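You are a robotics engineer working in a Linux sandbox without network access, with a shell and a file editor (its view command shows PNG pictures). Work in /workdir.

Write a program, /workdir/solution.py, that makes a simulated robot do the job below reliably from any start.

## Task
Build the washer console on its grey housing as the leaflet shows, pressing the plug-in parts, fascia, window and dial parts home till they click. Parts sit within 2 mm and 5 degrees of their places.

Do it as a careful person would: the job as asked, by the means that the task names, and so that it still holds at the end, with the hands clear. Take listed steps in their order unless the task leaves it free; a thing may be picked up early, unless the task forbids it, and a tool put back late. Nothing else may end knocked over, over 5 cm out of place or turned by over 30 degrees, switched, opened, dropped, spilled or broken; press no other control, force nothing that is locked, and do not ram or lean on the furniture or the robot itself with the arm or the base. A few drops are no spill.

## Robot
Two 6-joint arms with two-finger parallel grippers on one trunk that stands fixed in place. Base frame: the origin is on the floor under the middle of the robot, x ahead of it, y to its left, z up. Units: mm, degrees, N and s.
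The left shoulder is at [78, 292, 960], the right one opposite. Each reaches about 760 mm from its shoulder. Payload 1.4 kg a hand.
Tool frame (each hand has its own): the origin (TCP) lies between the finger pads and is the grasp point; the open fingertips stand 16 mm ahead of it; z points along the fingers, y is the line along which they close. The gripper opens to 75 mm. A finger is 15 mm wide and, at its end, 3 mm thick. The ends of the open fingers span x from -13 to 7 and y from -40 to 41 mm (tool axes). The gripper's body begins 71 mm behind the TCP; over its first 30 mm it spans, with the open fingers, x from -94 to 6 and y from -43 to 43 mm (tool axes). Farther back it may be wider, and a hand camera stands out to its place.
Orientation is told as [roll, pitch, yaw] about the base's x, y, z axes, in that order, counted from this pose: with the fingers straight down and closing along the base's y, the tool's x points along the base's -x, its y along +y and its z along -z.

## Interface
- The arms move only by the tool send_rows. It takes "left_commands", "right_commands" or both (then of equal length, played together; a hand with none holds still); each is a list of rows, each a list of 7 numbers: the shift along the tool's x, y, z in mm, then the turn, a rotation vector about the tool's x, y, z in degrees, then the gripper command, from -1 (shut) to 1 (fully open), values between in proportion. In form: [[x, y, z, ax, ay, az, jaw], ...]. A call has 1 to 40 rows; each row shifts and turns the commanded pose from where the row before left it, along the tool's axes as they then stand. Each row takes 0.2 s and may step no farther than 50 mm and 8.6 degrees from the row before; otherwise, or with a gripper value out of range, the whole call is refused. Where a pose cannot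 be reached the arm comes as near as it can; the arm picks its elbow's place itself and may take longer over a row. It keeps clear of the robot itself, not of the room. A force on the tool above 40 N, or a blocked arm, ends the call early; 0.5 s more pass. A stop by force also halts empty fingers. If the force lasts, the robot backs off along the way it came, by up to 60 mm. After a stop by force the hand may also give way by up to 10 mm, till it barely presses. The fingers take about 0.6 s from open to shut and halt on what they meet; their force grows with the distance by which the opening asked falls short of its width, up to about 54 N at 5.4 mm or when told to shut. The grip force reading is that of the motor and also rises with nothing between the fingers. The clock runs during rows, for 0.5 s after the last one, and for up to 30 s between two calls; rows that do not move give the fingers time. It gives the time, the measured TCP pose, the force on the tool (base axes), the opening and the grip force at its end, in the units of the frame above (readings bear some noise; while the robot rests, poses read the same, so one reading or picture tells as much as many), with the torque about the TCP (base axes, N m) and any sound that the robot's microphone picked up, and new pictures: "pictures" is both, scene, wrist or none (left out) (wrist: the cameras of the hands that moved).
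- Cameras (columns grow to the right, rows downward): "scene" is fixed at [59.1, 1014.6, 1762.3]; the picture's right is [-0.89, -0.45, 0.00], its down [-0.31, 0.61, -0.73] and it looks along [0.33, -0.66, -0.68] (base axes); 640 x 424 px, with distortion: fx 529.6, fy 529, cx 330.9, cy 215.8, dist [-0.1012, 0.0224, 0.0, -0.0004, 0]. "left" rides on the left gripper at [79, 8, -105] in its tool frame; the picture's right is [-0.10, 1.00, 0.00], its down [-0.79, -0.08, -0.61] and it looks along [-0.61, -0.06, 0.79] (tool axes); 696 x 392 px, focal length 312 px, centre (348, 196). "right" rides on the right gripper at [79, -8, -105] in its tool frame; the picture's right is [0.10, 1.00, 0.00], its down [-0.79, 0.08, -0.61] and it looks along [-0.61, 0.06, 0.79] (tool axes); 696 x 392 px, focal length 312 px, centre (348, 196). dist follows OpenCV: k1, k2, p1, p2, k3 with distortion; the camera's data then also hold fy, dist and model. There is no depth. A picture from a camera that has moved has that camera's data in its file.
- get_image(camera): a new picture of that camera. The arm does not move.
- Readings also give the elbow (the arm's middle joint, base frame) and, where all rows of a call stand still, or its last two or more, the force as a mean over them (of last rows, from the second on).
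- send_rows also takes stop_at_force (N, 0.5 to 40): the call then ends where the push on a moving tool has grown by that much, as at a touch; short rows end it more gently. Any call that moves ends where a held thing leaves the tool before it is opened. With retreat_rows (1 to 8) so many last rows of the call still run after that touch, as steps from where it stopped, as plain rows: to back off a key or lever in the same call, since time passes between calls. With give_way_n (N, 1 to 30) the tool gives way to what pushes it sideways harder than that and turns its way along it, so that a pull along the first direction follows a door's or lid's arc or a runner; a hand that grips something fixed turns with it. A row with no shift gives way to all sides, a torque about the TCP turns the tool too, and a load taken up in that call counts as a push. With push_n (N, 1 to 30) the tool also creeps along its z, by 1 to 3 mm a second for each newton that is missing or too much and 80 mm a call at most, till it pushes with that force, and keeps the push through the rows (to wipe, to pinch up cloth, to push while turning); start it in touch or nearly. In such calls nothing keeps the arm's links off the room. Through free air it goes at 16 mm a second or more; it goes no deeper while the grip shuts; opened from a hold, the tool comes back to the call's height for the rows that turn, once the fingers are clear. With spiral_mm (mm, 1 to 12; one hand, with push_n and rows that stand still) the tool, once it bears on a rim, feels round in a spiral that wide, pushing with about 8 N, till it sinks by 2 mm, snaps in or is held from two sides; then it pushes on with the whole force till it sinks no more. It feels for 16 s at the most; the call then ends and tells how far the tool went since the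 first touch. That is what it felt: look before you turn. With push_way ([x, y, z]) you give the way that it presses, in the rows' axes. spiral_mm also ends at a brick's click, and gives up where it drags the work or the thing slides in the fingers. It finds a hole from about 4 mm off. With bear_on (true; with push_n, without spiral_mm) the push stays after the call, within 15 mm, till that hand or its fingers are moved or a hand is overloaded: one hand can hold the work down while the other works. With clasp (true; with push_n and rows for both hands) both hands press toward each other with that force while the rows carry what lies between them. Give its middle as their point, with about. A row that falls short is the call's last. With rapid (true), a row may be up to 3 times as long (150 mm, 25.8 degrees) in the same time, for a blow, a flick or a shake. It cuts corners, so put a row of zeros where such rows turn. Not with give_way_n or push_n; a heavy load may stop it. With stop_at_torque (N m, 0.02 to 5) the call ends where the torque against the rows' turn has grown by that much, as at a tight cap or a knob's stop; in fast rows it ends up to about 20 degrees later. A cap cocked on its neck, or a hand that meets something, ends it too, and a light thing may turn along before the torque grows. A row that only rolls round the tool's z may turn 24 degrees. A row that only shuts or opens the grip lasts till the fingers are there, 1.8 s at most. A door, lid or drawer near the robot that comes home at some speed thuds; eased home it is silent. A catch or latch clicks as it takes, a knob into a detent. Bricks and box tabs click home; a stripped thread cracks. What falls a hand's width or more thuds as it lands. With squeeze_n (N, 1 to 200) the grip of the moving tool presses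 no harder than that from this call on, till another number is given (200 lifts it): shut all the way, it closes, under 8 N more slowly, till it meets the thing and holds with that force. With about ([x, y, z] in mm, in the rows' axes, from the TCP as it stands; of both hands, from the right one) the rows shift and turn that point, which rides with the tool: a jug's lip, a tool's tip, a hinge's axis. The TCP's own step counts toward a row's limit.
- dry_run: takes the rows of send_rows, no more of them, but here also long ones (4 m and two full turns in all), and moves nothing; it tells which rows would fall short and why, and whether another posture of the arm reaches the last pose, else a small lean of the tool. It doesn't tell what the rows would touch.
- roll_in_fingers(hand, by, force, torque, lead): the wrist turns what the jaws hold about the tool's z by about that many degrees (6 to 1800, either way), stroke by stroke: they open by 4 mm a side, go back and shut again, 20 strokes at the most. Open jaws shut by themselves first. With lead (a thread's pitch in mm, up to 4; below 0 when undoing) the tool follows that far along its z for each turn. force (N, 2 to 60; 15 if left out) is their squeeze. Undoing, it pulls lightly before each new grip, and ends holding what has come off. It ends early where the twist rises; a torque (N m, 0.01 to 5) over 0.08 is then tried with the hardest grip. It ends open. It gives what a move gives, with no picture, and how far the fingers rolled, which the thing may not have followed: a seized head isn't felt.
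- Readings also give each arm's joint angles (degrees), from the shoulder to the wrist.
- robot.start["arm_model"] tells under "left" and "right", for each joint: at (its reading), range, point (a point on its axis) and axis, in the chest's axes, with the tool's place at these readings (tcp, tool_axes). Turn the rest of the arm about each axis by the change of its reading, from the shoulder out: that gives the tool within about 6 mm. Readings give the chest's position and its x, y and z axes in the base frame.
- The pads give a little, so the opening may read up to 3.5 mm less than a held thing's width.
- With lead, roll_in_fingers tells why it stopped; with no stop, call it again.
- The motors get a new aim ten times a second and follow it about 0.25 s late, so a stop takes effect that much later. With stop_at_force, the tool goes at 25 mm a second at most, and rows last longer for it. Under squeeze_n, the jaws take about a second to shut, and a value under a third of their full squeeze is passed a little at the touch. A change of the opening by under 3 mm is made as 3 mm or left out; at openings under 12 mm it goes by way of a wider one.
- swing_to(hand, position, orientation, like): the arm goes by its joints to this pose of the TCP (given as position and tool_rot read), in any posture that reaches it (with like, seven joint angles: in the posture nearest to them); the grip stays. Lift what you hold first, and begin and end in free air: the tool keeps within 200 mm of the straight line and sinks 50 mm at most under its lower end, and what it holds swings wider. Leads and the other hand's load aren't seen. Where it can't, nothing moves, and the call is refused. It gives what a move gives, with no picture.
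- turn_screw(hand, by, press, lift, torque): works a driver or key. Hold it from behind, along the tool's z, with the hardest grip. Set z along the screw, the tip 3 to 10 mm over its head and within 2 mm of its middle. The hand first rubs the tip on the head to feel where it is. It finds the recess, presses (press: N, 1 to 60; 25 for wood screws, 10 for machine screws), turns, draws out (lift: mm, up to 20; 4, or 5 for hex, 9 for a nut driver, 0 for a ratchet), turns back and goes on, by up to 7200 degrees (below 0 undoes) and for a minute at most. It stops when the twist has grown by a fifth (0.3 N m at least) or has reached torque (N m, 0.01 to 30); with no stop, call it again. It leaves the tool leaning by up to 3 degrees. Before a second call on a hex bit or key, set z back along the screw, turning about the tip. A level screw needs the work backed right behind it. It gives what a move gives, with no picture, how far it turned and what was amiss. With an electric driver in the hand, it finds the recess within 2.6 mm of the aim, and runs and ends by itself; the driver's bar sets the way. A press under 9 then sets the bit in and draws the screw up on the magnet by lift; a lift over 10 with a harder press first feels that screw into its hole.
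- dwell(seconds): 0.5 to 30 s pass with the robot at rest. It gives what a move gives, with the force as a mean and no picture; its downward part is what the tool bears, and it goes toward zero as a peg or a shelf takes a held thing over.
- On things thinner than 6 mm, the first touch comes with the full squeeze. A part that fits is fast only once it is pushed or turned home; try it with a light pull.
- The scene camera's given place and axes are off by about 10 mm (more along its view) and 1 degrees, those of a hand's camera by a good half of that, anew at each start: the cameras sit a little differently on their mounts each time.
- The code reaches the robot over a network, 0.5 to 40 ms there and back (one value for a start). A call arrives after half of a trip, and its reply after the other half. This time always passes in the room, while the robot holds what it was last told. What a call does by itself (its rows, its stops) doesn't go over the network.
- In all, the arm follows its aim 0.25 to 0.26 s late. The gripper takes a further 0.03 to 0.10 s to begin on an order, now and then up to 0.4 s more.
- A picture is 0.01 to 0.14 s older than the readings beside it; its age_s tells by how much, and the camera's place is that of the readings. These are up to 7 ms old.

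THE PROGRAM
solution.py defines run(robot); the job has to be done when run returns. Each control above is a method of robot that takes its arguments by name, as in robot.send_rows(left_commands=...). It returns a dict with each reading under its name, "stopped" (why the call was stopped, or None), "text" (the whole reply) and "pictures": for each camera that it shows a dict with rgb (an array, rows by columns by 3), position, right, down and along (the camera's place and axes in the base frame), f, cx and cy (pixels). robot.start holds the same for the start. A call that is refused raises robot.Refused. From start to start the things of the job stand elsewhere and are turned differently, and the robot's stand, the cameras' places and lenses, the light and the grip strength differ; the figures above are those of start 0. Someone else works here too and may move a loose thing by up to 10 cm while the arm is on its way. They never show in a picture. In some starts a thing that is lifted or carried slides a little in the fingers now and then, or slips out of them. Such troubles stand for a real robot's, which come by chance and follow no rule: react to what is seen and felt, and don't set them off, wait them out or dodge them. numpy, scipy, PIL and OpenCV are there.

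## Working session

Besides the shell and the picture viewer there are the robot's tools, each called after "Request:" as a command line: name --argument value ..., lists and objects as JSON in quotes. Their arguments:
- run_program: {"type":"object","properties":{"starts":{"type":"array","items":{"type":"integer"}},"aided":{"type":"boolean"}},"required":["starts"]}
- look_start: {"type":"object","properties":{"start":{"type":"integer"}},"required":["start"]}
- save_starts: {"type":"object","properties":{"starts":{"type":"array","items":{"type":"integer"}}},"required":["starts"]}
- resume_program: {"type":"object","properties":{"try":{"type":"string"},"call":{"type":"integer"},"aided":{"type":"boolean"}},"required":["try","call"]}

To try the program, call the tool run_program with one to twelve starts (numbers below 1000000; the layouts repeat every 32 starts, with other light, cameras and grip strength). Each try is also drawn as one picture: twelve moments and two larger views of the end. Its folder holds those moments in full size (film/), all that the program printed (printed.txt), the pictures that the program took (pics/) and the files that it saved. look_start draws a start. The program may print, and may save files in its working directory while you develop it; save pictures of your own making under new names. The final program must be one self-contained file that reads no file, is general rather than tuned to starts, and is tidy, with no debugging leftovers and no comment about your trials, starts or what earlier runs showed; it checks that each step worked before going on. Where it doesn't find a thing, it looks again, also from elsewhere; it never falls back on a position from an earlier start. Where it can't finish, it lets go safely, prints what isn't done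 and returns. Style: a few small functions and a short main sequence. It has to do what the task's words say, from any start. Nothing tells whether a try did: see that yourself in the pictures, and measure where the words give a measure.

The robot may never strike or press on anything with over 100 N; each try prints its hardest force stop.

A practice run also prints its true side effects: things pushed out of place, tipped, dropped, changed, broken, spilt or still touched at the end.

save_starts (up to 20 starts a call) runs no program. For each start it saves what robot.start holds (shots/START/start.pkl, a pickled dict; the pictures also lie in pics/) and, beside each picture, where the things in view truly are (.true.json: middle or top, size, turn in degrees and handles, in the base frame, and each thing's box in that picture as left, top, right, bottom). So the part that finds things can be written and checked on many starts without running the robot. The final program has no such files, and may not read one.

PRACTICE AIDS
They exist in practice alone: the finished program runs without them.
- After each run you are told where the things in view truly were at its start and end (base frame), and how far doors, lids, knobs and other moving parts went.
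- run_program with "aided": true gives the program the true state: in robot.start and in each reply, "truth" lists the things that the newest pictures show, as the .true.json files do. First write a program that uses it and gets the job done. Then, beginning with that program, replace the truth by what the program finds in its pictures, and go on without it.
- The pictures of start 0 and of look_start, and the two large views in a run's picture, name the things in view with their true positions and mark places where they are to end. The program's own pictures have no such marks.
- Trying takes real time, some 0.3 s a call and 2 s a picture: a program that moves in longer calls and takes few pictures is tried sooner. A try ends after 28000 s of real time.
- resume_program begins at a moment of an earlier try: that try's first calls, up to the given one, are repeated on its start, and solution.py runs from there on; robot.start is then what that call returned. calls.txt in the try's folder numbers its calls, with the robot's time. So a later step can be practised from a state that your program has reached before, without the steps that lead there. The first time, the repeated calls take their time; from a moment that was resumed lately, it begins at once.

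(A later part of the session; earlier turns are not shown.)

```bash
cd /workdir; cat src/c_parts.py
```

```text
# ---------------------------------------------------------------- the things of the job
# Each is modelled as it stands when built in: x toward the dial, y away from the keys, z up from its foot.

BLUE_TOP = np.array([103.0, 120, 139])
BLACK, DARK, GREY, WHITE = (62, 62, 64), (85, 86, 88), (160, 164, 165), (222, 226, 230)
BRASS, PINK, GREEN, PURPLE = (190, 160, 75), (225, 175, 178), (72, 140, 92), (95, 72, 135)
KEY_COLOURS = {"red": (190, 70, 65), "blue": (70, 110, 190), "grey": (135, 138, 140), "green": (85, 170, 100)}
KEYS = [(-63.5 + 21 * (i - 2.5), -11.5) for i in range(6)]
ROUND = 24


class Kind:
    """A kind of thing.

    turns: in how many ways it can be turned about z and look the same
    rests: the tilts, about x and then y, in which it can lie
    grips: where the pads go (x, y, z), the width there, the closing line's heading and the fingers' depth
    entry: how far above its place it first meets what takes it
    loose: how far above its place it may be let go
    """

    def __init__(self, solids, colour, turns=1, rests=((0, 0),), grips=(), entry=0, loose=0):
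        self.solids, self.colour, self.turns, self.grips = solids, np.array(colour, float), turns, grips
        self.entry, self.loose = entry, loose
        corners = np.vstack([solid.corners for solid in solids])
        self.middle = (corners.min(0) + corners.max(0)) / 2
        self.radius, self.height = length(corners - self.middle).max(), corners[:, 2].max()
        tilts = [turn(1, y) @ turn(0, x) @ shift(*-self.middle) for x, y in rests]
        self.rests = [shift(z=-apply(tilt, corners)[:, 2].min()) @ tilt for tilt in tilts]


def socket(x, y, outside, inside, top):
    shape = box if len(outside) == 2 else disc
    return shape(x, y, *outside, 1.6, top, BLACK, [shape(x, y, *inside, 1.6, top)])


def tube(outside, inside, z0, z1, colour):
    return disc(0, 0, outside, z0, z1, colour, [disc(0, 0, inside, z0, z1)])


def board_solids():
    return ([box(0, 0, 281, 47, 0, 1.6, GREEN, [disc(79, 16, 5.4, 0, 1.6)])]
            + [disc(x, y, 8.7, 1.6, 3.4, DARK) for x, y in KEYS]
            + [disc(x, -11.5, 4.2, 1.6, 16.2, (200, 198, 185)) for x in (-131.5, 4.5)]
            + [socket(x, 12.2, (17, 11.7), (12, 6.5), 6.8) for x in (-118, -84)]
            + [socket(-52, 12.2, (18, 10), (13.2, 4.3), 6.8), socket(-25, 12.2, (13,), (6.9,), 6.8),
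               socket(46, 6, (31, 10), (27.5, 4.3), 13.6), socket(110, 0, (24.7,), (11.8,), 6.6),
               box(5, 12.4, 21.5, 18, 1.6, 21, (70, 100, 160)), box(5, 12.4, 13.6, 18.3, 1.6, 21.2, (215, 180, 85))])


def housing_solids():
    return ([box(0, 0, 294, 60, 0, 3.3, GREY), box(0, 0, 288.3, 54.3, 3.3, 11, GREY, [box(0, 0, 282, 48, 3.3, 11)]),
             disc(79, 16, 4.7, 3.3, 16, (200, 75, 65))]
            + [box(x, 0, 4.1, 48, 3.3, 7, GREY) for x in (-135, -85, -35, 20, 60, 110, 135)])


def fascia_solids():
    holes = [disc(x, y, 15.1, 29, 32.2) for x, y in KEYS]
    holes += [disc(110, 0, 31.4, 29, 32.2), box(46, 0, 51.6, 27.7, 29, 32.2), box(0, 0, 289, 55, 0, 29.01)]
    return [box(0, 0, 294.3, 60.2, 0, 32.2, WHITE, holes)]


def frame_solids():
    holes = [disc(x + 63.5, 0, 14.4, 0, 11.5) for x, _ in KEYS] + [disc(x, 0, 5, 0, 11.5) for x in (-68, 68)]
    return [box(0, 0, 147.2, 22.3, 0, 11.5, (205, 200, 170), holes)]


def display_solids():
    loops = [(x, y) for x in (-11.3, 1.8, 13.2) for y in (-3.7, 3.7)]
    return ([box(0, 0, 50, 23.6, 6, 15.6, BLACK), box(0, 6, 26, 3.6, 0, 6, BRASS),
             disc(-20.5, 6, 5, 15.6, 15.7, (210, 70, 60))]
            + [box(x, y, 8.6, 9.4, 15.6, 15.7, (170, 178, 172), [box(x, y, 4.8, 5.6, 15.65, 15.7)]) for x, y in loops])


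def plug_in(long, wide, plug, colour):
    solids = [box(0, 0, long, wide, 5.5, 19.6, colour), box(0, 0, *plug, 0, 5.5, BRASS)]
    grips = [(0, 0, 14.5, long, 0, 4), (0, 0, 13, long, 0, 2), (0, 0, 15.5, wide, 90, 4)]
    return Kind(solids, colour, 2, ((0, 0), (90, 0), (0, 90), (180, 0)), grips, entry=5.3)


def key(colour):
    solids = [disc(0, 0, 13.8, 0, 27.8, colour), disc(0, 0, 8, 27.8, 29, colour)]
    return Kind(solids, colour, ROUND, ((0, 0), (90, 0)), [(0, 0, 24, 14, 0, 4), (0, 0, 22, 14, 0, 2)], 10, 3)


def wedge(wide, deep, high, colour):
    corners = [(x, y, z) for x in (-wide / 2, wide / 2) for y, z in ((0, 0), (deep / 2, high), (deep, 0))]
    return hull(corners, [(0, 3), (0, 1), (3, 4), (1, 4)], colour)


KINDS = {
    "housing": Kind(housing_solids(), GREY),
    "board": Kind(board_solids(), GREEN, grips=[(5, 12.4, 15, 21.5, 0, 7), (5, 12.4, 15, 18, 90, 7)], entry=11),
    "key frame": Kind(frame_solids(), (205, 200, 170), 2, ((0, 0), (90, 0)), [(0, 0, 8, 22, 90, 4)], 15),
    "relay": plug_in(19, 14.4, (11, 5.5), (215, 110, 55)),
    "capacitor": plug_in(18, 10.4, (12, 3.6), (205, 180, 65)),
    "buzzer": Kind([disc(0, 0, 13.8, 5.5, 15.3, DARK), disc(0, 0, 6.6, 0, 5.5, BRASS)], DARK, ROUND,
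                   ((0, 0), (90, 0), (180, 0)), [(0, 0, 11.5, 14, 0, 4), (0, 0, 11.5, 14, 0, 2)], 5.3),
    "display": Kind(display_solids(), BLACK, 1, ((22, 0), (-55, 0), (90, 0), (-90, 0), (180, 0)),
                    [(0, 0, 12, 50, 0, 4), (0, 0, 12, 50, 0, 2), (0, 0, 12, 24, 90, 4)], 6),
    "rotor": Kind([disc(0, 0, across, z0, z1, PURPLE) for across, z0, z1 in
                   ((25, 5.5, 16.8), (11, 0, 5.5), (14, 16.8, 33.5), (9, 33.5, 43))], PURPLE, ROUND,
                  ((0, 0), (38, 0), (108, 0)), [(0, 0, 27, 14, 0, 5), (0, 0, 27, 14, 0, 2), (0, 0, 12, 25, 0, 4)], 5.3),
    "light ring": Kind([tube(41, 25.6, 0, 21.6, (70, 170, 160))], (70, 170, 160), ROUND, ((0, 0), (90, 0)),
                       [(0, 0, 16, 41, 0, 6)], 17),
    "fascia": Kind(fascia_solids(), WHITE, grips=[(0, 0, 21, 60, 90, 9)], entry=8.5),
    "window": Kind([box(0, 0, 58, 34, 3, 6.5, (150, 120, 125)), box(0, 0, 51, 26.6, 0, 3, BLACK)], DARK, 2,
                   grips=[(0, 0, 5.5, 34, 90, 1), (0, 0, 5.5, 58, 0, 1)], entry=3, loose=1),
    "bezel": Kind([tube(44, 24.5, 5.3, 9.4, (185, 185, 182)), tube(30, 24.5, 0, 5.3, DARK)], (185, 185, 182), ROUND,
                  grips=[(0, 0, 7.5, 45, 0, 2)], entry=5, loose=2),
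    "knob": Kind([disc(0, 0, 33.6, 0, 18, (200, 203, 203), [disc(0, 0, 22, 14, 18)])], (200, 203, 203), ROUND,
                 ((0, 0), (90, 0), (180, 0)), [(0, 0, 12, 34, 0, 5)], 10),
    "cap": Kind([disc(0, 0, 29, 3.8, 7.8, (60, 85, 160)), disc(0, 0, 21, 0, 3.8, (60, 85, 160))], (60, 85, 160), ROUND,
                grips=[(0, 0, 6, 29, 0, 2)], entry=4, loose=2),
    **{name + " key": key(colour) for name, colour in KEY_COLOURS.items()},
    "plug tray": Kind([box(0, 0, 150, 104, 0, 12.2, PINK, [
        box(-50, -30, 12.2, 7.1, 4, 12.2), box(0, -30, 12.2, 7.1, 4, 12.2), box(50, -30, 13.3, 5.1, 4, 12.2),
        box(-30, 31, 27.5, 5.5, 4, 12.2), disc(50, 25, 8, 4, 12.2)])], PINK),
    "dial tray": Kind([box(0, 0, 156, 116, 0, 12.2, PINK, [
        disc(-40, 30, 32.8, 4, 12.2), disc(-40, -33, 13.1, 4, 12.2), disc(40, -33, 22.8, 4, 12.2)])], PINK),
    "leaflet": Kind([wedge(460, 240, 330, WHITE)], WHITE),
    "bin": Kind([box(0, 0, 160, 240, 0, 140, BLACK)], BLACK),
}

# The leaflet's steps: the part, what takes it, its place there, and where it is pressed till it clicks.
STEPS = [
    ("board", "housing", (0, 0, 7), []),
    ("key frame", "board", (-63.5, -11.5, 1.6), []),
    ("relay", "board", (-118, 12.2, 1.5), [(0, 0)]),
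    ("relay", "board", (-84, 12.2, 1.5), [(0, 0)]),
    ("capacitor", "board", (-52, 12.2, 1.5), [(0, 0)]),
    ("buzzer", "board", (-25, 12.2, 1.5), [(0, 0)]),
    ("display", "board", (46, 0, 7.6), [(0, 6)]),
    ("rotor", "board", (110, 0, 1.5), [(0, 0)]),
    ("light ring", "board", (110, 0, 1.6), []),
    *[(colour + " key", "key frame", (x + 63.5, 0, 2), [])
      for colour, (x, _) in zip(("red", "blue", "grey", "grey", "grey", "green"), KEYS)],
    ("fascia", "housing", (0, 0, 3.3), [(0, 0)]),
    ("window", "fascia", (46, 0, 29.2), [(0, 0)]),
    ("bezel", "fascia", (110, 0, 27), [(0, 17)]),
    ("knob", "rotor", (0, 0, 33.5), [(0, 0)]),
    ("cap", "knob", (0, 0, 14), [(0, 0)]),
]


class Thing(Body):
    """A thing on the table or in a hand. `host` is what it has been built onto."""

    def __init__(self, name, pose):
        self.name, self.kind, self.host = name, KINDS[name], None
        super().__init__(self.kind.solids, pose)

    def middle(self):
        return apply(self.pose, self.kind.middle)


# ---------------------------------------------------------------- the gripper, in the tool's frame

FINGER = np.array([(16, -4, 2.9), (-10.7, -26, 7.6), (-53, -54, 25)])  # along it: z, rear edge's x, thickness
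PALM = [box(-43.5, 0, 101, 90, -110, -53, BLACK), box(-44, 0, 70, 70, -200, -110, BLACK),
        box(83, 0, 24, 44, -134, -108, BLACK), box(40, 0, 70, 36, -150, -120, BLACK)]


def finger_solids(width):
    solids = []
    for side, piece in itertools.product((-1, 1), (0, 1)):
        corners = [(x, side * (width / 2 + y), z) for z, rear, thick in FINGER[piece:piece + 2]
                   for x, y in ((6, 0), (6, thick), (rear, thick / 2), (rear, 0))]
        solids.append(hull(corners, [(1, 5), (3, 7), (0, 4)] + [(0, 1), (0, 3)] * (piece == 0), (45, 45, 46)))
    return solids


def finger_points(width, levels, spacing):
    points = []
    for z in levels:
        rear, thick = (np.interp(-z, -FINGER[:, 0], FINGER[:, i]) for i in (1, 2))
        points += [(x, side * (width / 2 + y), z) for side in (-1, 1)
                   for x in np.linspace(rear, 6, int((6 - rear) / spacing) + 2)
                   for y in np.linspace(0, thick, int(thick / spacing / 1.5) + 2)]
    return np.array(points)


def skin(solids, spacing):
    """Points on the boxes around the solids."""
    points = []
    for solid in solids:
        low, high = solid.corners.min(0), solid.corners.max(0)
        lines = [np.linspace(a, b, int((b - a) / spacing) + 2) for a, b in zip(low, high)]
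        grid = np.stack(np.meshgrid(*lines), -1).reshape(-1, 3)
        points.append(grid[((grid == low) | (grid == high)).any(1)])
    return np.vstack(points)


@functools.cache
def hand_points(width):
    """Close points on the fingers' ends, and sparse ones on the rest of the hand."""
    return (finger_points(width, np.arange(16, -15, -3), 3),
            np.vstack([finger_points(width, np.linspace(-20, -53, 4), 12), skin(PALM[::2], 16), skin(PALM[1::2], 25)]))
```

```bash
cd /workdir; cat src/d_view.py src/e_arm.py
```

```text
# ---------------------------------------------------------------- pictures and edge fitting

OPPONENT = np.array([[1 / 3, 1 / 3, 1 / 3], [1.2, -1.2, 0], [-0.7, -0.7, 1.4]], np.float32)


class View:
    """A picture, with its colours scaled so that the table has its usual blue, and the camera's pose."""

    def __init__(self, picture, pose=None):
        self.focal = np.array([picture["f"], picture.get("fy", picture["f"])])
        self.centre = np.array([picture["cx"], picture["cy"]])
        self.pose = told_pose(picture) if pose is None else pose
        rgb = np.asarray(picture["rgb"], np.float32)
        if "dist" in picture:
            K = np.array([[self.focal[0], 0, self.centre[0]], [0, self.focal[1], self.centre[1]], [0, 0, 1]])
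            rgb = cv2.undistort(rgb, K, np.array(picture["dist"], float))
        self.rgb = cv2.GaussianBlur(rgb * (BLUE_TOP / table_colour(rgb)).astype(np.float32), (0, 0), 0.6)
        self.tones = self.rgb @ OPPONENT.T
        self.size = np.array(rgb.shape[1::-1])
        self.riders = []

    def project(self, points):
        local = apply(inv(self.pose), points)
        return local[..., :2] / np.maximum(local[..., 2:], 1) * self.focal + self.centre

    def rays(self, pixels):
        flat = (np.asarray(pixels, float) - self.centre) / self.focal
        return unit(np.c_[flat, np.ones(len(flat))]) @ self.pose[:3, :3].T

    def on_level(self, pixels, z):
        rays = self.rays(pixels)
        return self.pose[:3, 3] + rays * ((z - self.pose[2, 3]) / np.minimum(rays[:, 2:], -1e-3))

    def shows(self, pixels, margin=3):
        return np.all((pixels >= margin) & (pixels <= self.size - 1 - margin), axis=-1)

    def carried(self):
        """The fingers and what they hold, which ride with the camera."""
        return [Body(rider.solids, self.pose @ rider.pose) for rider in self.riders]


def told_pose(picture):
    T = shift(*picture["position"])
    T[:3, :3] = Rotation.from_matrix(np.c_[picture["right"], picture["down"], picture["along"]]).as_matrix()
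    return T


def table_colour(rgb):
    """The colour of the well lit parts of the blue table top."""
    small = cv2.resize(rgb, None, fx=0.2, fy=0.2, interpolation=cv2.INTER_AREA).reshape(-1, 3) + 1
    hue = np.log(small[:, [0, 2]] / small[:, 1:2])
    usual = np.log(BLUE_TOP[[0, 2]] / BLUE_TOP[1])
    near = np.ones(len(small), bool)
    for width in (0.19, 0.13, 0.09, 0.07):
        close = (length(hue - usual) < width) & (hue[:, 1] - hue[:, 0] > 0.17) & (small[:, 1] > 50)
        if close.sum() > 30:
            near, usual = close, np.median(hue[close], axis=0)
    return np.exp([usual[0], 0, usual[1]]) * np.percentile(small[near, 1], 60)


def sample(image, pixels):
    pixels = pixels.astype(np.float32)
    return cv2.remap(image, pixels[..., 0], pixels[..., 1], cv2.INTER_LINEAR, borderMode=cv2.BORDER_REPLICATE)


class Outline:
    """The edges of a body that a view should show, and the step in colour expected across each."""

    def __init__(self, view, body, others=(), riders=True):
        self.view, self.body = view, body
        eye = view.pose[:3, 3]
        edges = np.vstack([solid.edges(apply(inv(body.pose), eye)) for solid in body.solids])
        self.local, self.along = edges[:, :3], edges[:, 3:]
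        ahead = (apply(body.pose, self.local) - eye) @ view.pose[:3, 2] > 30
        self.keep(ahead & view.shows(self.pixels()[0], 5))
        pixels, normal = self.pixels()
        bodies = [body, *others] + (view.carried() if riders else [])
        rays = view.rays(np.vstack([pixels + k * normal for k in (-0.7, 0.7, -3.5, 3.5)]))
        depth, colour, which = (a.reshape(4, len(pixels), *a.shape[1:]) for a in cast(bodies, eye, rays))
        gap = depth - length(apply(body.pose, self.local) - eye)
        own = (which[:2] == 0) & (np.abs(gap[:2]) < 6)
        covered = ((which > 0) & (gap < -6)).any(0) | (gap[:2] < -6).all(0) | (gap[:2] < -12).any(0)
        self.step = (colour[1] - colour[0]) @ OPPONENT.T
        self.keep(own.any(0) & ~covered & (length(self.step) > 12))

    def keep(self, which):
        for name in ("local", "along", "step"):
            if hasattr(self, name):
                setattr(self, name, getattr(self, name)[which])

    def pixels(self):
        """Where the edges lie in the picture, and their normals there."""
        at = self.view.project(apply(self.body.pose, self.local))
        way = unit(self.view.project(apply(self.body.pose, self.local + 0.1 * self.along)) - at)
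        return at, way[:, ::-1] * [1, -1]

    def profiles(self, reach):
        """Offsets along the normals; at each, the colour gradient as expected, and how like the edge it is."""
        at, normal = self.pixels()
        offsets = np.arange(-2 * reach - 2, 2 * reach + 3) / 2
        line = at[:, None] + offsets[:, None] * normal[:, None]
        side = (normal[:, ::-1] * [1, -1])[:, None]
        tones = sum(sample(self.view.tones, line + k * side) for k in (-1, 0, 1)) / 3
        change = tones[:, 4:] - tones[:, :-4]
        rise = np.einsum("nsc,nc->ns", change, unit(self.step))
        like = np.clip(rise / (length(change) + 2), 0, 1) * np.tanh(rise.clip(0) / (0.2 * length(self.step)[:, None] + 4))
        return offsets[2:-2], rise, like

    def measure(self, reach):
        """Finds each edge within `reach` pixels; keeps its line in the picture and a weight."""
        at, self.normal = self.pixels()
        self.weight, self.level = np.zeros(len(at)), np.zeros(len(at))
        if len(at):
            offsets, rise, like = self.profiles(reach + 1)
            peak = (rise[:, 1:-1] >= rise[:, :-2]) & (rise[:, 1:-1] > rise[:, 2:])
            strong = np.sqrt(rise.clip(0) / np.maximum(rise.max(1, keepdims=True), 1))
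            merit = (like * strong * np.exp(-0.5 * (offsets / (reach + 1)) ** 2))[:, 1:-1] * peak
            rows, best = np.arange(len(at)), merit.argmax(1) + 1
            a, b, c = (rise[rows, best + k] for k in (-1, 0, 1))
            found = offsets[best] + 0.25 * np.clip((a - c) / np.minimum(a - 2 * b + c, -1e-6), -1, 1)
            self.level = np.sum(at * self.normal, 1) + found
            self.weight = like[rows, best] ** 2 * (merit.max(1) > 0.1)

    def misses(self):
        """How far, in pixels, each edge lies from where it was found, and the gradient of that in space."""
        points = apply(self.body.pose, self.local)
        local = apply(inv(self.view.pose), points)
        scaled = self.normal * self.view.focal / local[:, 2:]
        gradient = np.c_[scaled, -np.sum(scaled * local[:, :2], 1) / local[:, 2]] @ self.view.pose[:3, :3].T
        return np.sum(self.view.project(points) * self.normal, 1) - self.level, points, gradient

    def support(self):
        """The share of the expected edges that the picture shows at their places."""
        if not len(self.local):
            return 0.0
        self.measure(2)
        return float(np.mean(np.sqrt(self.weight) * np.exp(-0.5 * (self.misses()[0] / 0.9) ** 2)))


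class Free:
    """Lets views or bodies move together in a fit, by about `sigma` along and about the axes of `frame`."""

    def __init__(self, owners, sigma, frame):
        self.owners, self.sigma, self.frame = owners, np.maximum(sigma, 1e-3), frame
        self.value = np.zeros(6)

    def nudge(self, step):
        self.value = self.value + step
        move = self.frame @ twist(step) @ inv(self.frame)
        for owner in self.owners:
            owner.pose = move @ owner.pose

    def motions(self):
        """How each owner shifts and turns about the base's axes for a unit step of each value."""
        R, M = self.frame[:3, :3], np.zeros((6, 6))
        M[:3, :3], M[3:, 3:], M[:3, 3:] = R, R, np.radians(np.cross(self.frame[:3, 3], R.T).T)
        return {owner: M for owner in self.owners}


def fit(outlines, frees, reaches=(6, 4, 3, 2, 2), noise=0.7):
    """Moves what is free till the outlines lie on the edges of their pictures. Gives the covariance."""
    prior = np.concatenate([free.sigma for free in frees]) ** -2.0
    ends = np.cumsum([0] + [len(free.sigma) for free in frees])
    for reach in reaches:
        motion = collections.defaultdict(lambda: np.zeros((6, len(prior))))
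        for free, first, last in zip(frees, ends, ends[1:]):
            for owner, M in free.motions().items():
                motion[owner][:, first:last] = M
        for outline in outlines:
            outline.measure(reach)
        for scale in (reach, reach / 2, reach / 4):
            H, g = np.diag(prior), prior * np.concatenate([free.value for free in frees])
            for outline in outlines:
                miss, points, gradient = outline.misses()
                J, M = np.c_[gradient, np.radians(np.cross(points, gradient))], motion[outline.body] - motion[outline.view]
                weight = outline.weight / (1 + (miss / scale) ** 2) ** 2 / (noise * max(1, scale)) ** 2
                H += M.T @ (J.T @ (J * weight[:, None])) @ M
                g += M.T @ (J.T @ (weight * miss))
            for free, step in zip(frees, np.split(np.linalg.solve(H, -g), ends[1:-1])):
                free.nudge(step)
    return np.linalg.inv(H)


def best_shift(outlines, reach, stride=1):
    """The shift in pixels at which the outlines of one view meet the most edges, and the share that they meet."""
    at, normal = (np.vstack(a) for a in zip(*[outline.pixels() for outline in outlines]))
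    step = np.vstack([outline.step for outline in outlines])
    if len(at) < 5:
        return np.zeros(2), 0.0
    few = slice(None, None, 1 + len(at) // 300)
    at, normal, step, tones = at[few], normal[few], step[few], outlines[0].view.tones
    span = np.arange(-reach, reach + 1, stride)
    shifts = np.stack(np.meshgrid(span, span), -1).reshape(-1, 2)
    grid, across = at[:, None] + shifts, (0.8 + 0.4 * stride) * normal[:, None]
    change = sample(tones, grid + across) - sample(tones, grid - across)
    rise = np.einsum("nsc,nc->ns", change, unit(step).astype(np.float32)).clip(0)
    score = np.mean(rise / (length(change) + 2) * np.tanh(rise / (0.3 * length(step)[:, None] + 4)), axis=0)
    best = np.argmax(score * (1 - 0.1 * (length(shifts) / reach) ** 2))
    return shifts[best].astype(float), float(score[best])


# ---------------------------------------------------------------- the arms

LOW, HIGH = np.array([-148, -88, 2, -88, 2, -118]), np.array([173, 118, 175, 88, 178, 118])
DOWN = np.diag([-1.0, 1, -1, 1])
WRIST_TO_TCP = np.array([44, 0, 166.3])
PLAY = 0.15
STIFFNESS = np.array([80, 80, 80, 10, 10, 10])  # N m per radian
SHAKE = np.array([0.5, 1, -1, 0.8, 0.6, 0.6])


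def links(sign, q):
    """The frames of shoulder, elbow, wrist, hand and tool. `sign` is 1 for the left arm, -1 for the right."""
    shoulder = shift(60, 300 * sign, 960) @ turn(2, -sign * q[0]) @ shift(20) @ turn(1, q[1])
    elbow = shoulder @ shift(z=264) @ turn(1, q[2] - 90)
    wrist = elbow @ shift(245, 0, 60) @ turn(1, q[3] - 90)
    hand = wrist @ shift(z=-74) @ turn(0, sign * (q[4] - 90)) @ turn(2, sign * q[5])
    return np.array([shoulder, elbow, wrist, hand, hand @ DOWN @ shift(*WRIST_TO_TCP)])


def joints(sign, poses):
    """The joint angles for tool poses; nan where they are too far."""
    R = poses[..., :3, :3]
    x, y, z = np.moveaxis(poses[..., :3, 3] - R @ WRIST_TO_TCP - [60, 300 * sign, 960], -1, 0)
    way = np.arctan2(y, x)
    c, s, M = np.cos(way)[..., None], np.sin(way)[..., None], R * [-1, 1, -1]
    ahead, across = c * M[..., 0, :] + s * M[..., 1, :], c * M[..., 1, :] - s * M[..., 0, :]
    pitch = np.arctan2(ahead[..., 2], M[..., 2, 2])
    out, up = np.hypot(x, y) - 20 + 74 * np.sin(pitch), z + 74 * np.cos(pitch)
    far, forearm = np.hypot(out, up), np.hypot(245, 60)
    with np.errstate(invalid="ignore"):
        inner = np.arccos((264 ** 2 + forearm ** 2 - far ** 2) / (2 * 264 * forearm))
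        shoulder = np.arctan2(out, up) - np.arccos((264 ** 2 + far ** 2 - forearm ** 2) / (2 * 264 * far))
    elbow = np.pi - inner + np.arctan2(60, 245)
    return np.degrees(np.stack([-sign * way, shoulder, elbow, pitch - shoulder - elbow + np.pi,
                                np.pi / 2 - sign * np.arcsin(across[..., 2].clip(-1, 1)),
                                sign * np.arctan2(across[..., 0], across[..., 1])], -1))


def between(a, b, step, degrees):
    """Poses on the straight way from a to b, no farther apart than `step` and `degrees`."""
    way = untwist(inv(a) @ b)
    count = int(np.ceil(max(length(way[:3]) / step, length(way[3:]) / degrees, 1e-9)))
    return [a @ twist(way * (i + 1) / count) for i in range(count)]


class Arm:
    """One arm. Its methods take and give true poses: `flaws` turns them into the poses that the robot reads.

    The flaws are the six joints' offsets, the sag of three joints per metre of lever, and the camera's place.
    """

    def __init__(self, robot, side):
        self.robot, self.side, self.sign = robot, side, 1 if side == "left" else -1
        self.flaws, self.play, self.q = np.r_[np.zeros(6), 1, 2, 1, np.zeros(6)], 0.0, None
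        self.held, self.in_hand, self.clicks = None, None, 0
        self.read(robot.start)
        self.aim, self.jaw = self.told, 1.0

    def read(self, reply):
        self.reply, self.width = reply, reply[self.side + "_grip_width"]
        self.force = np.array(reply[self.side + "_contact_force"])
        self.told = shift(*reply[self.side + "_position"])
        self.told[:3, :3] = Rotation.from_euler("xyz", reply[self.side + "_tool_rot"], degrees=True).as_matrix()
        self.told = self.told @ DOWN
        before, self.q = self.q, joints(self.sign, self.told)
        if before is not None:
            self.play = np.clip(self.play + before[0] - self.q[0], -PLAY, PLAY)
        if self.held:
            self.held.pose = self.tool() @ self.in_hand

    def bend(self, q):
        """By how much the true joint angles differ from their readings."""
        frames = links(self.sign, q)[:, :3, 3]
        outward = turn(2, -self.sign * q[0])[:3, 0]
        lever = ((frames[3] + frames[4]) / 2 - frames[:3]) @ outward / 1000
        return self.flaws[:6] + np.r_[0, self.flaws[6:9] * lever, 0, 0]

    def mount(self):
        """The camera's pose in the tool's frame."""
        right, down = np.array([-0.0975 * self.sign, 0.9952, 0.001]), np.array([-0.7872, -0.077 * self.sign, -0.6118])
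        T = np.eye(4)
        T[:3, :3] = Rotation.from_matrix(np.c_[right, down, np.cross(right, down)]).as_matrix()
        return shift(79, 8 * self.sign, -105) @ twist(self.flaws[9:]) @ T

    def tool_at(self, q, play):
        return links(self.sign, q + self.bend(q) + [play, 0, 0, 0, 0, 0])[-1]

    def tool(self):
        return self.tool_at(self.q, self.play)

    def as_told(self, pose):
        q = joints(self.sign, pose)
        if np.isnan(q).any():
            raise Trouble("a pose is out of reach")
        return links(self.sign, q - self.bend(q - self.bend(q)))[-1]

    def rows(self, aims, step=40, degrees=8):
        out, last = [], self.aim
        for aim in aims:
            for pose in between(last, aim, step, degrees):
                out.append([*map(float, untwist(inv(last) @ pose)), self.jaw])
                last = pose
        return out

    def send(self, aims, step=40, degrees=8, **options):
        """Moves through poses as the robot reads them. Gives why it was stopped, or None."""
        rows = self.rows(aims, step, degrees)
        for first in range(0, len(rows), 40):
            self.read(self.robot.send_rows(**{self.side + "_commands": rows[first:first + 40]}, **options))
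            self.clicks += "click" in self.reply["text"]
            stopped = self.reply["stopped"] or ("out of reach" if "out of reach" in self.reply["text"] else None)
            if stopped:
                self.aim = self.told
                return stopped
        self.aim = aims[-1]
        return None

    def can_follow(self, poses):
        aims = [self.aim] + [self.as_told(pose) for pose in poses[(len(poses) - 1) % (len(poses) // 40 + 1)::len(poses) // 40 + 1]]
        rows = [[*map(float, untwist(inv(a) @ b)), self.jaw] for a, b in itertools.pairwise(aims)]
        return "short" not in self.robot.dry_run(**{self.side + "_commands": rows})["text"]

    def move(self, poses, step=40, **options):
        return self.send([self.as_told(pose) for pose in poses], step, **options)

    def grip(self, width, **options):
        self.jaw = float(np.clip(width / 37.5 - 1, -1, 1))
        self.send([self.aim] * 2, **options)

    def settle(self, pose, within=0.7, tries=3):
        """Comes to rest at a pose. A small fading shake frees the joints from their friction."""
        q = joints(self.sign, self.as_told(pose))
        shake = [links(self.sign, q + SHAKE * (1 - i / 8) * (-1) ** i)[-1] for i in range(9)]
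        for _ in range(tries):
            self.send([self.as_told(pose)] + shake, step=15)
            self.aim, self.play = self.told, 0.0
            self.read(self.reply)
            if length((self.tool() - pose)[:3, 3] * [1, 1, 0.6]) < within:
                break

    def pressing(self, pose, point, force):
        """What to ask for, so that the soft arm presses straight down with `force` at `point` when at `pose`."""
        q, local = joints(self.sign, self.as_told(pose)), apply(inv(pose), point)
        heights = [apply(links(self.sign, q + d)[-1], local)[2] for d in np.eye(7, 6) * 0.1]
        lever = (np.array(heights[:6]) - heights[6]) / np.radians(0.1) / 1000
        return links(self.sign, q - np.degrees(force * lever / STIFFNESS))[-1]

    def look(self):
        view = View(self.robot.get_image(camera=self.side)["pictures"][self.side], self.tool() @ self.mount())
        view.riders = [Body(finger_solids(self.width) + PALM[:1], inv(self.mount()))]
        return view

    def hand(self):
        return Body(finger_solids(self.width) + PALM, self.tool())

    def balls(self, pose):
        """Centres and radii of balls that cover the arm and its load, with the tool at `pose`."""
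        shoulder, elbow, wrist, hand, _ = links(self.sign, joints(self.sign, pose))[:, :3, 3]
        centres = np.vstack([np.linspace(shoulder, elbow, 4), np.linspace(elbow, wrist, 6), [hand],
                             apply(pose, [(-44, 0, -85), (-20, 0, -30), (0, 0, 5), (83, 0, -120), (30, 0, -135)])])
        radii = [55] * 4 + [50] * 6 + [50, 75, 35 + self.width / 3, 14 + self.width / 2, 30, 35]
        load = apply(pose @ self.in_hand, skin(self.held.solids[:1], 60)) if self.held else np.zeros((0, 3))
        return np.vstack([centres, load]), np.r_[radii, np.full(len(load), 25)]

    def gap(self, pose, other):
        """How far the arm, with its tool at `pose`, stays from the other one."""
        (mine, r), (theirs, s) = self.balls(pose), other.balls(other.tool())
        return np.min(length(mine[:, None] - theirs) - r[:, None] - s)
```

```bash
cd /workdir; cat src/f_plan.py; cat dev/lib.py; cat /tmp/k.py
```

```text
# ---------------------------------------------------------------- room to move, and plans

ROBOT = Body([box(0, 0, 320, 860, 700, 812), box(0, 0, 130, 400, 700, 1300),
              disc(60, 300, 110, 700, 1000), disc(60, -300, 110, 700, 1000)], np.eye(4))
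CORNER, CELLS = np.array([-200, -1000]), np.array([1300, 2000])


def widened(cells, by):
    return cv2.dilate(cells, cv2.getStructuringElement(cv2.MORPH_ELLIPSE, (2 * by + 1, 2 * by + 1)))


def cell_of(points):
    return tuple(np.moveaxis(np.clip((points[..., :2] - CORNER + 0.5).astype(int), 0, CELLS - 1), -1, 0))


def heights(body):
    """The cells under a body, and its height over each."""
    if not np.array_equal(getattr(body, "measured_at", None), body.pose):
        x, y = cell_of(body.corners())
        cells = slice(max(x.min() - 1, 0), x.max() + 2), slice(max(y.min() - 1, 0), y.max() + 2)
        grid = np.stack(np.meshgrid(*[np.arange(n)[s] for n, s in zip(CELLS, cells)], indexing="ij"), -1) + CORNER
        eye = np.r_[grid.mean((0, 1)), 9e4]
        rays = unit(np.c_[grid.reshape(-1, 2), np.full(grid.size // 2, TABLE)] - eye)
        body.measured_at = body.pose.copy()
        body.heights = cells, (eye[2] + cast([body], eye, rays)[0] * rays[:, 2]).reshape(grid.shape[:2])
    return body.heights


class Relief:
    """How high the things stand over each square millimetre of the table."""

    def __init__(self, bodies):
        self.top = np.full(CELLS, TABLE, np.float32)
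        for cells, height in map(heights, [ROBOT, *bodies]):
            self.top[cells] = np.maximum(self.top[cells], height)
        self.widened = functools.cache(lambda by: widened(self.top, by))

    def room(self, poses, points, by):
        """For each pose, how far its points stay above all that stands within `by` of them."""
        out = [np.zeros(0)]
        for some in np.split(poses, range(500, len(poses), 500)):
            at = points.astype(np.float32) @ some[:, :3, :3].transpose(0, 2, 1).astype(np.float32) + some[:, None, :3, 3]
            out.append((at[..., 2] - self.widened(by)[cell_of(at)]).min(1))
        return np.concatenate(out)


def leeway(arm, poses):
    """How many degrees the joints keep from their ends and the elbow from being straight."""
    q = joints(arm.sign, poses) - arm.flaws[:6]
    return np.nan_to_num(np.minimum(q - np.maximum(LOW, [-999, -999, 20, -999, -999, -999]), HIGH - q).min(-1), nan=-99)


def lean(poses):
    return np.degrees(np.arccos(np.clip(-poses[..., 2, 2], -1, 1)))


def awkwardness(arm, relief, poses, openings):
    """A cost for working at each tool pose: inf where the arm can't reach it or the hand would touch something."""
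    cost = np.full(len(poses), np.inf)
    fair = np.flatnonzero((lean(poses) < 63) & (np.abs(poses[:, 2, 1]) < 0.45))
    spare = np.minimum(leeway(arm, poses[fair]), leeway(arm, raised(poses[fair], 50)))
    for opening in np.unique(openings):
        chosen = (spare > 3) & (openings[fair] == opening)
        some, (close, sparse) = fair[chosen], hand_points(opening)
        tips, rest = relief.room(poses[some], close, 1), relief.room(poses[some], sparse, 9)
        cramped = 0.3 * (relief.room(poses[some], close, 3) < 0.5) + 0.3 * np.exp(-tips / 1.5) + np.exp(-rest.clip(0) / 6)
        cost[some] = np.where((tips > 0.4) & (rest > 3.5), cramped + 0.5 * np.exp(-spare[chosen] / 8), np.inf)
    return cost


@functools.cache
def grasps(kind):
    """The ways to hold a kind of part: the tool's poses in the part's frame, the widths, and a cost for each."""
    found, part = [], Body(kind.solids, np.eye(4))
    for (x, y, z, width, way, depth), spin in itertools.product(kind.grips, (90, -90)[:1 + (kind.turns == 1)]):
        points = np.vstack(hand_points(width + 2))
        for tilt in range(-180, 180, 5):
            pose = shift(x, y, z) @ turn(2, way + spin) @ turn(1, -tilt) @ DOWN @ shift(-1, 0, depth - 16)
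            if part.distance(apply(pose, points)).min() > 0.5:
                found.append((pose, width, 0.3 / depth + 0.002 * width))
    return [np.array(column) for column in zip(*found)]


Move = collections.namedtuple("Move", "arm grasp width pick put final")


def ways_to_hold(arms, relief, kind, pose, slack):
    """For each arm and grasp: its cost with the part at `pose`, and the part's pose in its best turn about z."""
    holds, widths, _ = grasps(kind)
    upright = abs(pose[2, 2]) > 0.98
    count = kind.turns if upright else min(kind.turns, 2)
    turned = np.array([pose @ turn(2, 360 * i / count) for i in range(count)])
    tools, openings = (turned[:, None] @ holds).reshape(-1, 4, 4), np.tile(np.minimum(widths + slack, 75), count)
    cost = np.hstack([(awkwardness(arm, relief, tools, openings) + (lean(tools) / 90) ** 2).reshape(count, -1) for arm in arms])
    return cost.min(0), turned[cost.argmin(0)]


def free_spots(world, relief, radius):
    """Bare places on the table, spread over the reach of both arms."""
    room = ndimage.distance_transform_edt(((relief.top <= TABLE) & world.bare)[::4, ::4]) * 4
    spots = []
    for x, y in itertools.product((260, 380, 500), (-450, -300, -150, 0, 150, 300, 450)):
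        near = np.array([(x + dx, y + dy) for dx in range(-60, 61, 12) for dy in range(-72, 73, 12)])
        free = room[tuple(i // 4 for i in cell_of(near))]
        if free.max() > radius + 14:
            spots.append(near[np.argmax(np.minimum(free, radius + 45) - 0.1 * length(near - (x, y)))])
    return spots


def next_move(world, part, goal):
    """The first move on the best way to `goal`: straight there, or to a bare spot where the part is taken anew."""
    kind, arms = part.kind, world.arms
    relief = Relief([thing for thing in world.things if thing is not part])
    holds, widths, grasp_cost = grasps(kind)
    first, picks = ways_to_hold(arms, relief, kind, part.pose, 9)
    to_go, puts = ways_to_hold(arms, relief, kind, raised(goal, kind.loose), 4)
    to_go, final = 2 * to_go + np.tile(grasp_cost, 2), np.ones(len(first), bool)
    if (first + to_go).min() > 1.5:
        stops = [shift(*spot, TABLE) @ turn(2, yaw) @ rest for spot in free_spots(world, relief, kind.radius)
                 for rest in kind.rests
                 for yaw in range(0, 360 // kind.turns if abs(rest[2, 2]) > 0.98 else 360, 30)]
        cost, poses = (np.array(a) for a in zip(*[ways_to_hold(arms, relief, kind, stop, 9) for stop in stops]))
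        detour = np.array([length(stop[:3, 3] - part.middle()) + length((stop - goal)[:3, 3]) for stop in stops]) / 3000
        for _ in range(4):
            through = cost + ((cost + to_go).min(1) + 1 + detour)[:, None] + np.tile(grasp_cost, 2)
            better = np.flatnonzero(through.min(0) < to_go)
            to_go[better], final[better] = through.min(0)[better], False
            puts[better] = poses[through.argmin(0)[better], better]
    best = np.argmin(first + to_go)
    if not np.isfinite(first[best] + to_go[best]):
        raise Trouble(f"no way to take the {part.name} to its place")
    side, number = divmod(best, len(holds))
    return Move(arms[side], holds[number], widths[number], picks[best], puts[best], final[best])


def hand_pose(position, yaw=0, leaning=0):
    return shift(*position) @ turn(2, yaw) @ turn(1, -leaning) @ DOWN


def ready_pose(arm, way, out=330, z=900):
    """The hand over the table, `out` from the arm's foot along the heading `way`."""
    return shift(60, 300 * arm.sign) @ turn(2, way) @ hand_pose((out, 0, z))


def route(arm, relief, stations):
    """Poses through the stations, by the joints' shortest way, lifted over what stands there."""
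    path = []
    for a, b in itertools.pairwise(joints(arm.sign, np.array(stations))):
        path += [links(arm.sign, q)[-1] for q in np.linspace(a, b, int(np.abs(b - a).max() / 2.5) + 2)]
    path, points = np.array(path), np.vstack([hand_points(round(arm.width))[0][::5], hand_points(round(arm.width))[1]])
    if arm.held:
        points = np.vstack([points, apply(arm.in_hand, skin(arm.held.solids, 15))])
    lift = ndimage.maximum_filter1d((20 - relief.room(path, points, 18)).clip(0), 5)
    path[:, 2, 3] += lift
    kept = [*path[:-1:3], path[-1]]
    return [*kept, stations[-1]] if lift.max() < 170 and leeway(arm, path).min() > -4 else None


def travel(world, arm, pose):
    """Takes the hand to a pose, over the things and clear of the other arm."""
    other, here = world.other(arm), arm.tool()
    relief = Relief([thing for thing in world.things if thing is not arm.held])
    ways = [-arm.sign * joints(arm.sign, end)[0] for end in (here, pose)]
    for by_way_of in ([], [ready_pose(arm, np.mean(ways), 380)], [ready_pose(arm, way, 380) for way in ways]):
        path = route(arm, relief, [here, *by_way_of, pose])
        if path and min(arm.gap(step, other) for step in path) < min(15, arm.gap(here, other) - 1):
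            if length((other.tool() - park_pose(other))[:3, 3]) < 30 or np.array_equal(pose, park_pose(arm)):
                continue
            travel(world, other, park_pose(other))
        if path and arm.can_follow(path):
            stopped = arm.move(path)
            if stopped:
                raise Trouble(stopped)
            return
    raise Trouble(f"no clear way for the {arm.side} arm")


def park_pose(arm):
    return ready_pose(arm, 50 * arm.sign, 280, 920)
import glob,pickle,sys,os,time
for f in sorted(glob.glob('/workdir/src/[a-z]_*.py')): exec(compile(open(f).read(),f,'exec'))
sys.path.insert(0,'/workdir'); from mont import mont
np.set_printoptions(precision=2,suppress=True,linewidth=170)
def things1():
    N=['board','housing','fascia','key frame','red key','blue key','grey key','grey key','grey key','green key','light ring','buzzer','relay','relay','capacitor','display','rotor','knob','bezel','cap','window','plug tray','dial tray']
    T=[Thing(n,p) for n,p in zip(N,pickle.load(open('/workdir/dev/ob1.pkl','rb'))+pickle.load(open('/workdir/dev/ob2.pkl','rb')))]
    T[15].pose=shift(502,404,740)@turn(2,-46)@KINDS['display'].rests[0]
    T[16].pose=raised(T[16].pose,740-T[16].corners()[:,2].min())
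    return T+[Thing('leaflet',shift(650,30,740)@turn(2,-90)),Thing('bin',shift(740,470,740)@turn(2,-90))]
def draw(view,outs,s=2,g=0.7):
    im=cv2.resize((255*(view.rgb.clip(0,255)/255)**g).astype(np.uint8)[:,:,::-1].copy(),None,fx=s,fy=s,interpolation=cv2.INTER_CUBIC)
    for o in outs:
        if not len(o.local): continue
        o.measure(2); m=o.misses()[0]; at=o.pixels()[0]
        for (x,y),w,e in zip((at+.5)*s-.5,o.weight,m):
            cv2.circle(im,(int(round(x*8)),int(round(y*8))),8,(0,255,0) if w>.2 and abs(e)<.8 else (0,0,255),-1,cv2.LINE_AA,3)
    return im
class Fake:
    def __init__(s,n): s.start=pickle.load(open(f'/workdir/shots/{n}/start.pkl','rb'))
exec(open('/workdir/dev/lib.py').read())
class W: pass
w=W(); w.things=things1(); w.arms=[Arm(Fake(1),s) for s in('left','right')]; w.bare=np.zeros(CELLS,bool); w.bare[170+200:640+200,1000-560:1000+560]=True
for name,host,place,pr in STEPS:
    part=next(t for t in w.things if t.name==name and not t.host); h=next(t for t in w.things if t.name==host); goal=h.pose@shift(*place)
    for k in range(5):
        t0=time.time()
        try: m=next_move(w,part,goal)
        except Trouble as e: print(e); break
        a,b=m.pick@m.grasp,m.put@m.grasp; sl=lambda T:round(np.degrees(np.arcsin(-T[2,0])))
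        print(name,m.arm.side,m.width,'pick lean',sl(a),'yaw',round(heading(-a[:,0])),'put',m.put[:3,3].round(),'lean',sl(b),'yaw',round(heading(-b[:,0])),'tilt',round(angle(m.put[:3,2],UP)),m.final,round(time.time()-t0,1))
        part.pose=m.put
        if m.final: break
    part.pose=goal; part.host=h
```

View /workdir/start0/pics/000_scene.png

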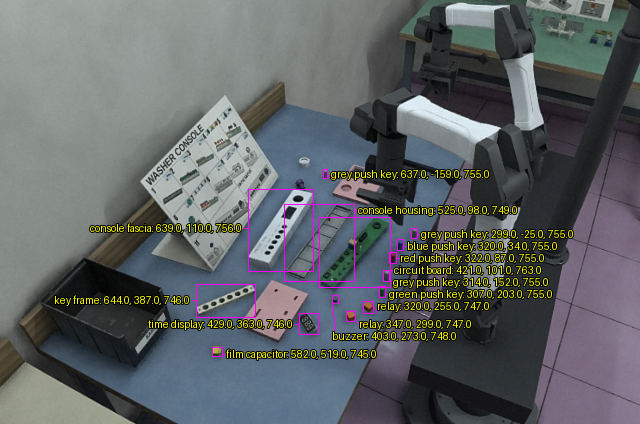

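```bash
cd /workdir; cat exp/h.py; cat solution.py; ls runs/015_start1 runs/015_start1/my; cat dev/ffit.py; cat lst.py; ls shots/1 shots/1/pics
```

```text
import pickle,sys
exec(open('/workdir/dev/pm.py').read()); exec(open('/workdir/dev/src0/e_arm.py').read())
FL={'left':[0.59,0.8,-1.16,0.8,2.36,2.1, 0,2,3, -2.0,-2.5,-5.1,0.16,0.25,-0.2],'right':[0.34,-1.7,0.9,-2.0,0.28,-0.25, 1.5,3,3, -0.3,2.7,2.9,0.3,-0.4,-0.3]}
if os.path.exists('/workdir/dev/fl1.pkl'): FL=pickle.load(open('/workdir/dev/fl1.pkl','rb'))
def arms(robot):
    A=[Arm(robot,s) for s in('left','right')]
    for a in A: a.flaws=np.array(FL[a.side],float)
    return A
def hand(p,yaw=0,lean=0,tip=0): return shift(*p)@turn(2,yaw)@turn(1,-lean)@DOWN@shift(z=-tip)
def up(T,h): return shift(z=h)@T
def travel(A,T,z=860):
    A.aim=A.told; a=A.tool(); a=up(a,max(0,z-a[2,3])); b=up(T,max(0,z-T[2,3])); qa,qb=joints(A.sign,a),joints(A.sign,b); n=int(np.abs(qb-qa).max()/6)+1
    mid=[links(A.sign,qa+(qb-qa)*i/n)[-1] for i in range(n+1)]
    r=A.move(mid+[T])
    if r: print('travel stopped',r,A.reply['text'])
def say(A,tag,T=None):
    t=A.tool(); e=(t[:3,3]-T[:3,3]) if T is not None else t[:3,3]
    print(tag,e,'' if T is None else untwist(t@inv(T))[3:],'F',A.force,'w',A.width,A.reply['stopped'] or '',A.reply.get('sound') or A.reply.get('sounds') or '')
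def truth(A,name,cam=None):
    r=A.robot.get_image(camera=cam or A.side); out=[(t['centre'],t['yaw'],t['tilt']) for t in r['truth'] if name in t['name']]; print('   truth',name,out); return r
RED=(190,70,65); BLUE=(70,110,190); KG=(135,138,140); KGR=(85,170,100)
def world1():
    FN=[board,housing,fascia,frame,key(RED),key(BLUE),key(KG),key(KG),key(KG),key(KGR),lring,buzzer,relay,relay,capac,display,rotor,knob,bezel,bcap,window,tray1,tray2]
    return [Body(f(),T) for f,T in zip(FN,pickle.load(open('/workdir/dev/ob1.pkl','rb'))+pickle.load(open('/workdir/dev/ob2.pkl','rb')))]
def true_tool(A,B):
    v=View(A.robot.get_image(camera=A.side)['pictures'][A.side],A.tool()@A.mount()); v.riders=[Body(gripper(A.width),inv(A.mount()))]; fr=Free(v,np.array([3,3,3,1,1,1.]))
    for rs in((8,6,4),(3,2,2)):
        outs=[o for o in [Outline(v,b,[c for c in B if c is not b]) for b in B] if len(o.local)]; fit(outs,[fr],rs)
    return v.pose@inv(A.mount())
exec(open('/workdir/exp/h.py').read())
def run(robot):
    A,B=arms(robot); A.flaws[:]=0; B.flaws[:]=0
    def test(poses):
        rows=[];last=A.aim
        for p in poses: rows.append([*map(float,untwist(inv(last)@p)),1.0]); last=p
        return robot.dry_run(left_commands=rows)['text']
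    for y,yaw in((0,-60),(100,-50),(300,0),(480,50),(600,60)):
        for z,lean in((760,0),(760,30),(860,0)):
            out=None
            for x in range(340,60,-10):
                T=hand((x,y,z),0,lean); q=joints(1,T)
                if np.isnan(q).any() or (q<LOW).any() or (q>HIGH).any(): out='limit'; break
                t=test([hand((360,y,z+20),0,lean),T])
                if 'every row' not in t: out=t[:150] if y==0 else ('body' if 'body' in t else t[:80]); break
            print(y,z,lean,x,out,'cam',apply(T,[87,8,-115]),'P',apply(T,[-44,0,-166]))
    # other arm
    print(B.told[:3,3])
    for y in range(-60,-260,-10):
        t=test([hand((364,y,953))])
        if 'every row' not in t: print(y,t[:200]); break
    L=[]
    for a,T in((A,hand((400,330,1000),20,10)),(A,hand((420,100,1000),0,10)),(A,hand((330,480,1000),40,0)),(B,hand((420,-250,1000),0,10)),(B,hand((330,-480,1000),-40,0))):
        travel(a,T,950); r=robot.get_image(camera=a.side); L.append((a.side,r['pictures'][a.side],a.q,a.play))
    pickle.dump(L,open('log.pkl','wb'))
runs/015_start1:
calls.txt
film
film.png
log.pkl
pics
printed.txt
solution.py
exec(open('/workdir/dev/pm.py').read())
sys.path.insert(0,"/workdir"); from mont import mont
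# fingers: tool frame placed at a vertical pose high over the table
T=shift(0,0,2000)@DOWN
groups=[]
L=load('009_start1')
groups+=[(-1,[(l['cam'],l['o']['right_grip_width']) for l in L[8:13]]),(1,[(l['cam'],l['o']['left_grip_width']) for l in L[14:19]])]
for s in range(0,32):
    d=pickle.load(open(f'/workdir/shots/{s}/start.pkl','rb'))
    for side,sg in(('left',1),('right',-1)): groups.append((sg,[(d['pictures'][side],d[side+'_grip_width'])]))
class Shared(View):
    pose=property(lambda s:s.m.pose,lambda s,v:setattr(s.m,'pose',v))
    def __init__(s,pic,m): s.m=m; p=m.pose; View.__init__(s,pic,p)
G=[]
for sg,pics in groups:
    m=Body([],T@mount(sg)); vs=[(Shared(p,m),(lambda w=w:gripper(w)[:6])) for p,w in pics]
    fr=Free(m,np.array([3,3,3,.4,.4,.4]),T@shift(79,8*sg,-105))
    o=Outline(vs[0][0],Body(vs[0][1](),T)); px,sc=best_shift([o],20)
    fr.nudge(np.r_[-(mount(sg)[:3,:2]@px)*110/312,0,0,0]); G.append((m,fr,vs,sg))
for it,reach in enumerate((8,8,6,5,4,3,2,2,2,2)):
    items=[]
    for m,fr,vs,sg in G:
        for v,f in vs:
            o=Outline(v,Body(f(),T)); items.append((o,f))
    # shared camera: let the jacobian go to the shared owner
    class Prox: pass
    frees=[g[1] for g in G]
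    for (o,f) in items:
        v=o.view; m=v.m; m.__dict__.update({k:getattr(v,k) for k in('focal','centre','size')}); 
    import types
    for o,f in items:
        o.real=o.view
    _id=id
    def id(x): return _id(x.m) if isinstance(x,Shared) else _id(x)
    sd=shape_fit(items,frees,reach,fixed=('g_x',)+(('g_heel','g_t0','g_z1','g_x1','g_t1','g_z2','g_x2','g_t2') if it<2 else ()))
    del id
print({n:(round(PAR[n],2),round(sd[n],2)) for n in sd})
V=np.array([g[1].value for g in G]); sgs=np.array([g[3] for g in G])
print(V[:4]); print(V[sgs>0].mean(0),V[sgs<0].mean(0),V.std(0)); save()
mont([draw(o.view,[o],2)[240:720,200:1250] for o,f in (items[0],items[9],items[12],items[15])],'/workdir/v/a.png',2,0.9)
import json,sys,glob
def things(s):
    out={}
    for c in ['scene','left','right']:
        for t in json.load(open(f'shots/{s}/pics/000_{c}.true.json'))['things']:
            out[(t['name'],tuple(t['centre']))]=t
    return list(out.values())
if __name__=='__main__':
  for s in sys.argv[1:]:
    print('==',s)
    for t in things(s):
        print(' ',t['name'],t['centre'],t['size'],t['yaw'],t['tilt'],t['foot_top_z'],{k:v for k,v in t.items() if k not in('name','centre','size','yaw','tilt','foot_top_z','box')} or '')
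shots/1:
pics
start.pkl

shots/1/pics:
000_left.json
000_left.png
000_left.true.json
000_right.json
000_right.png
000_right.true.json
000_scene.json
000_scene.png
000_scene.true.jsonls: cannot access 'runs/015_start1/my': No such file or directory
```

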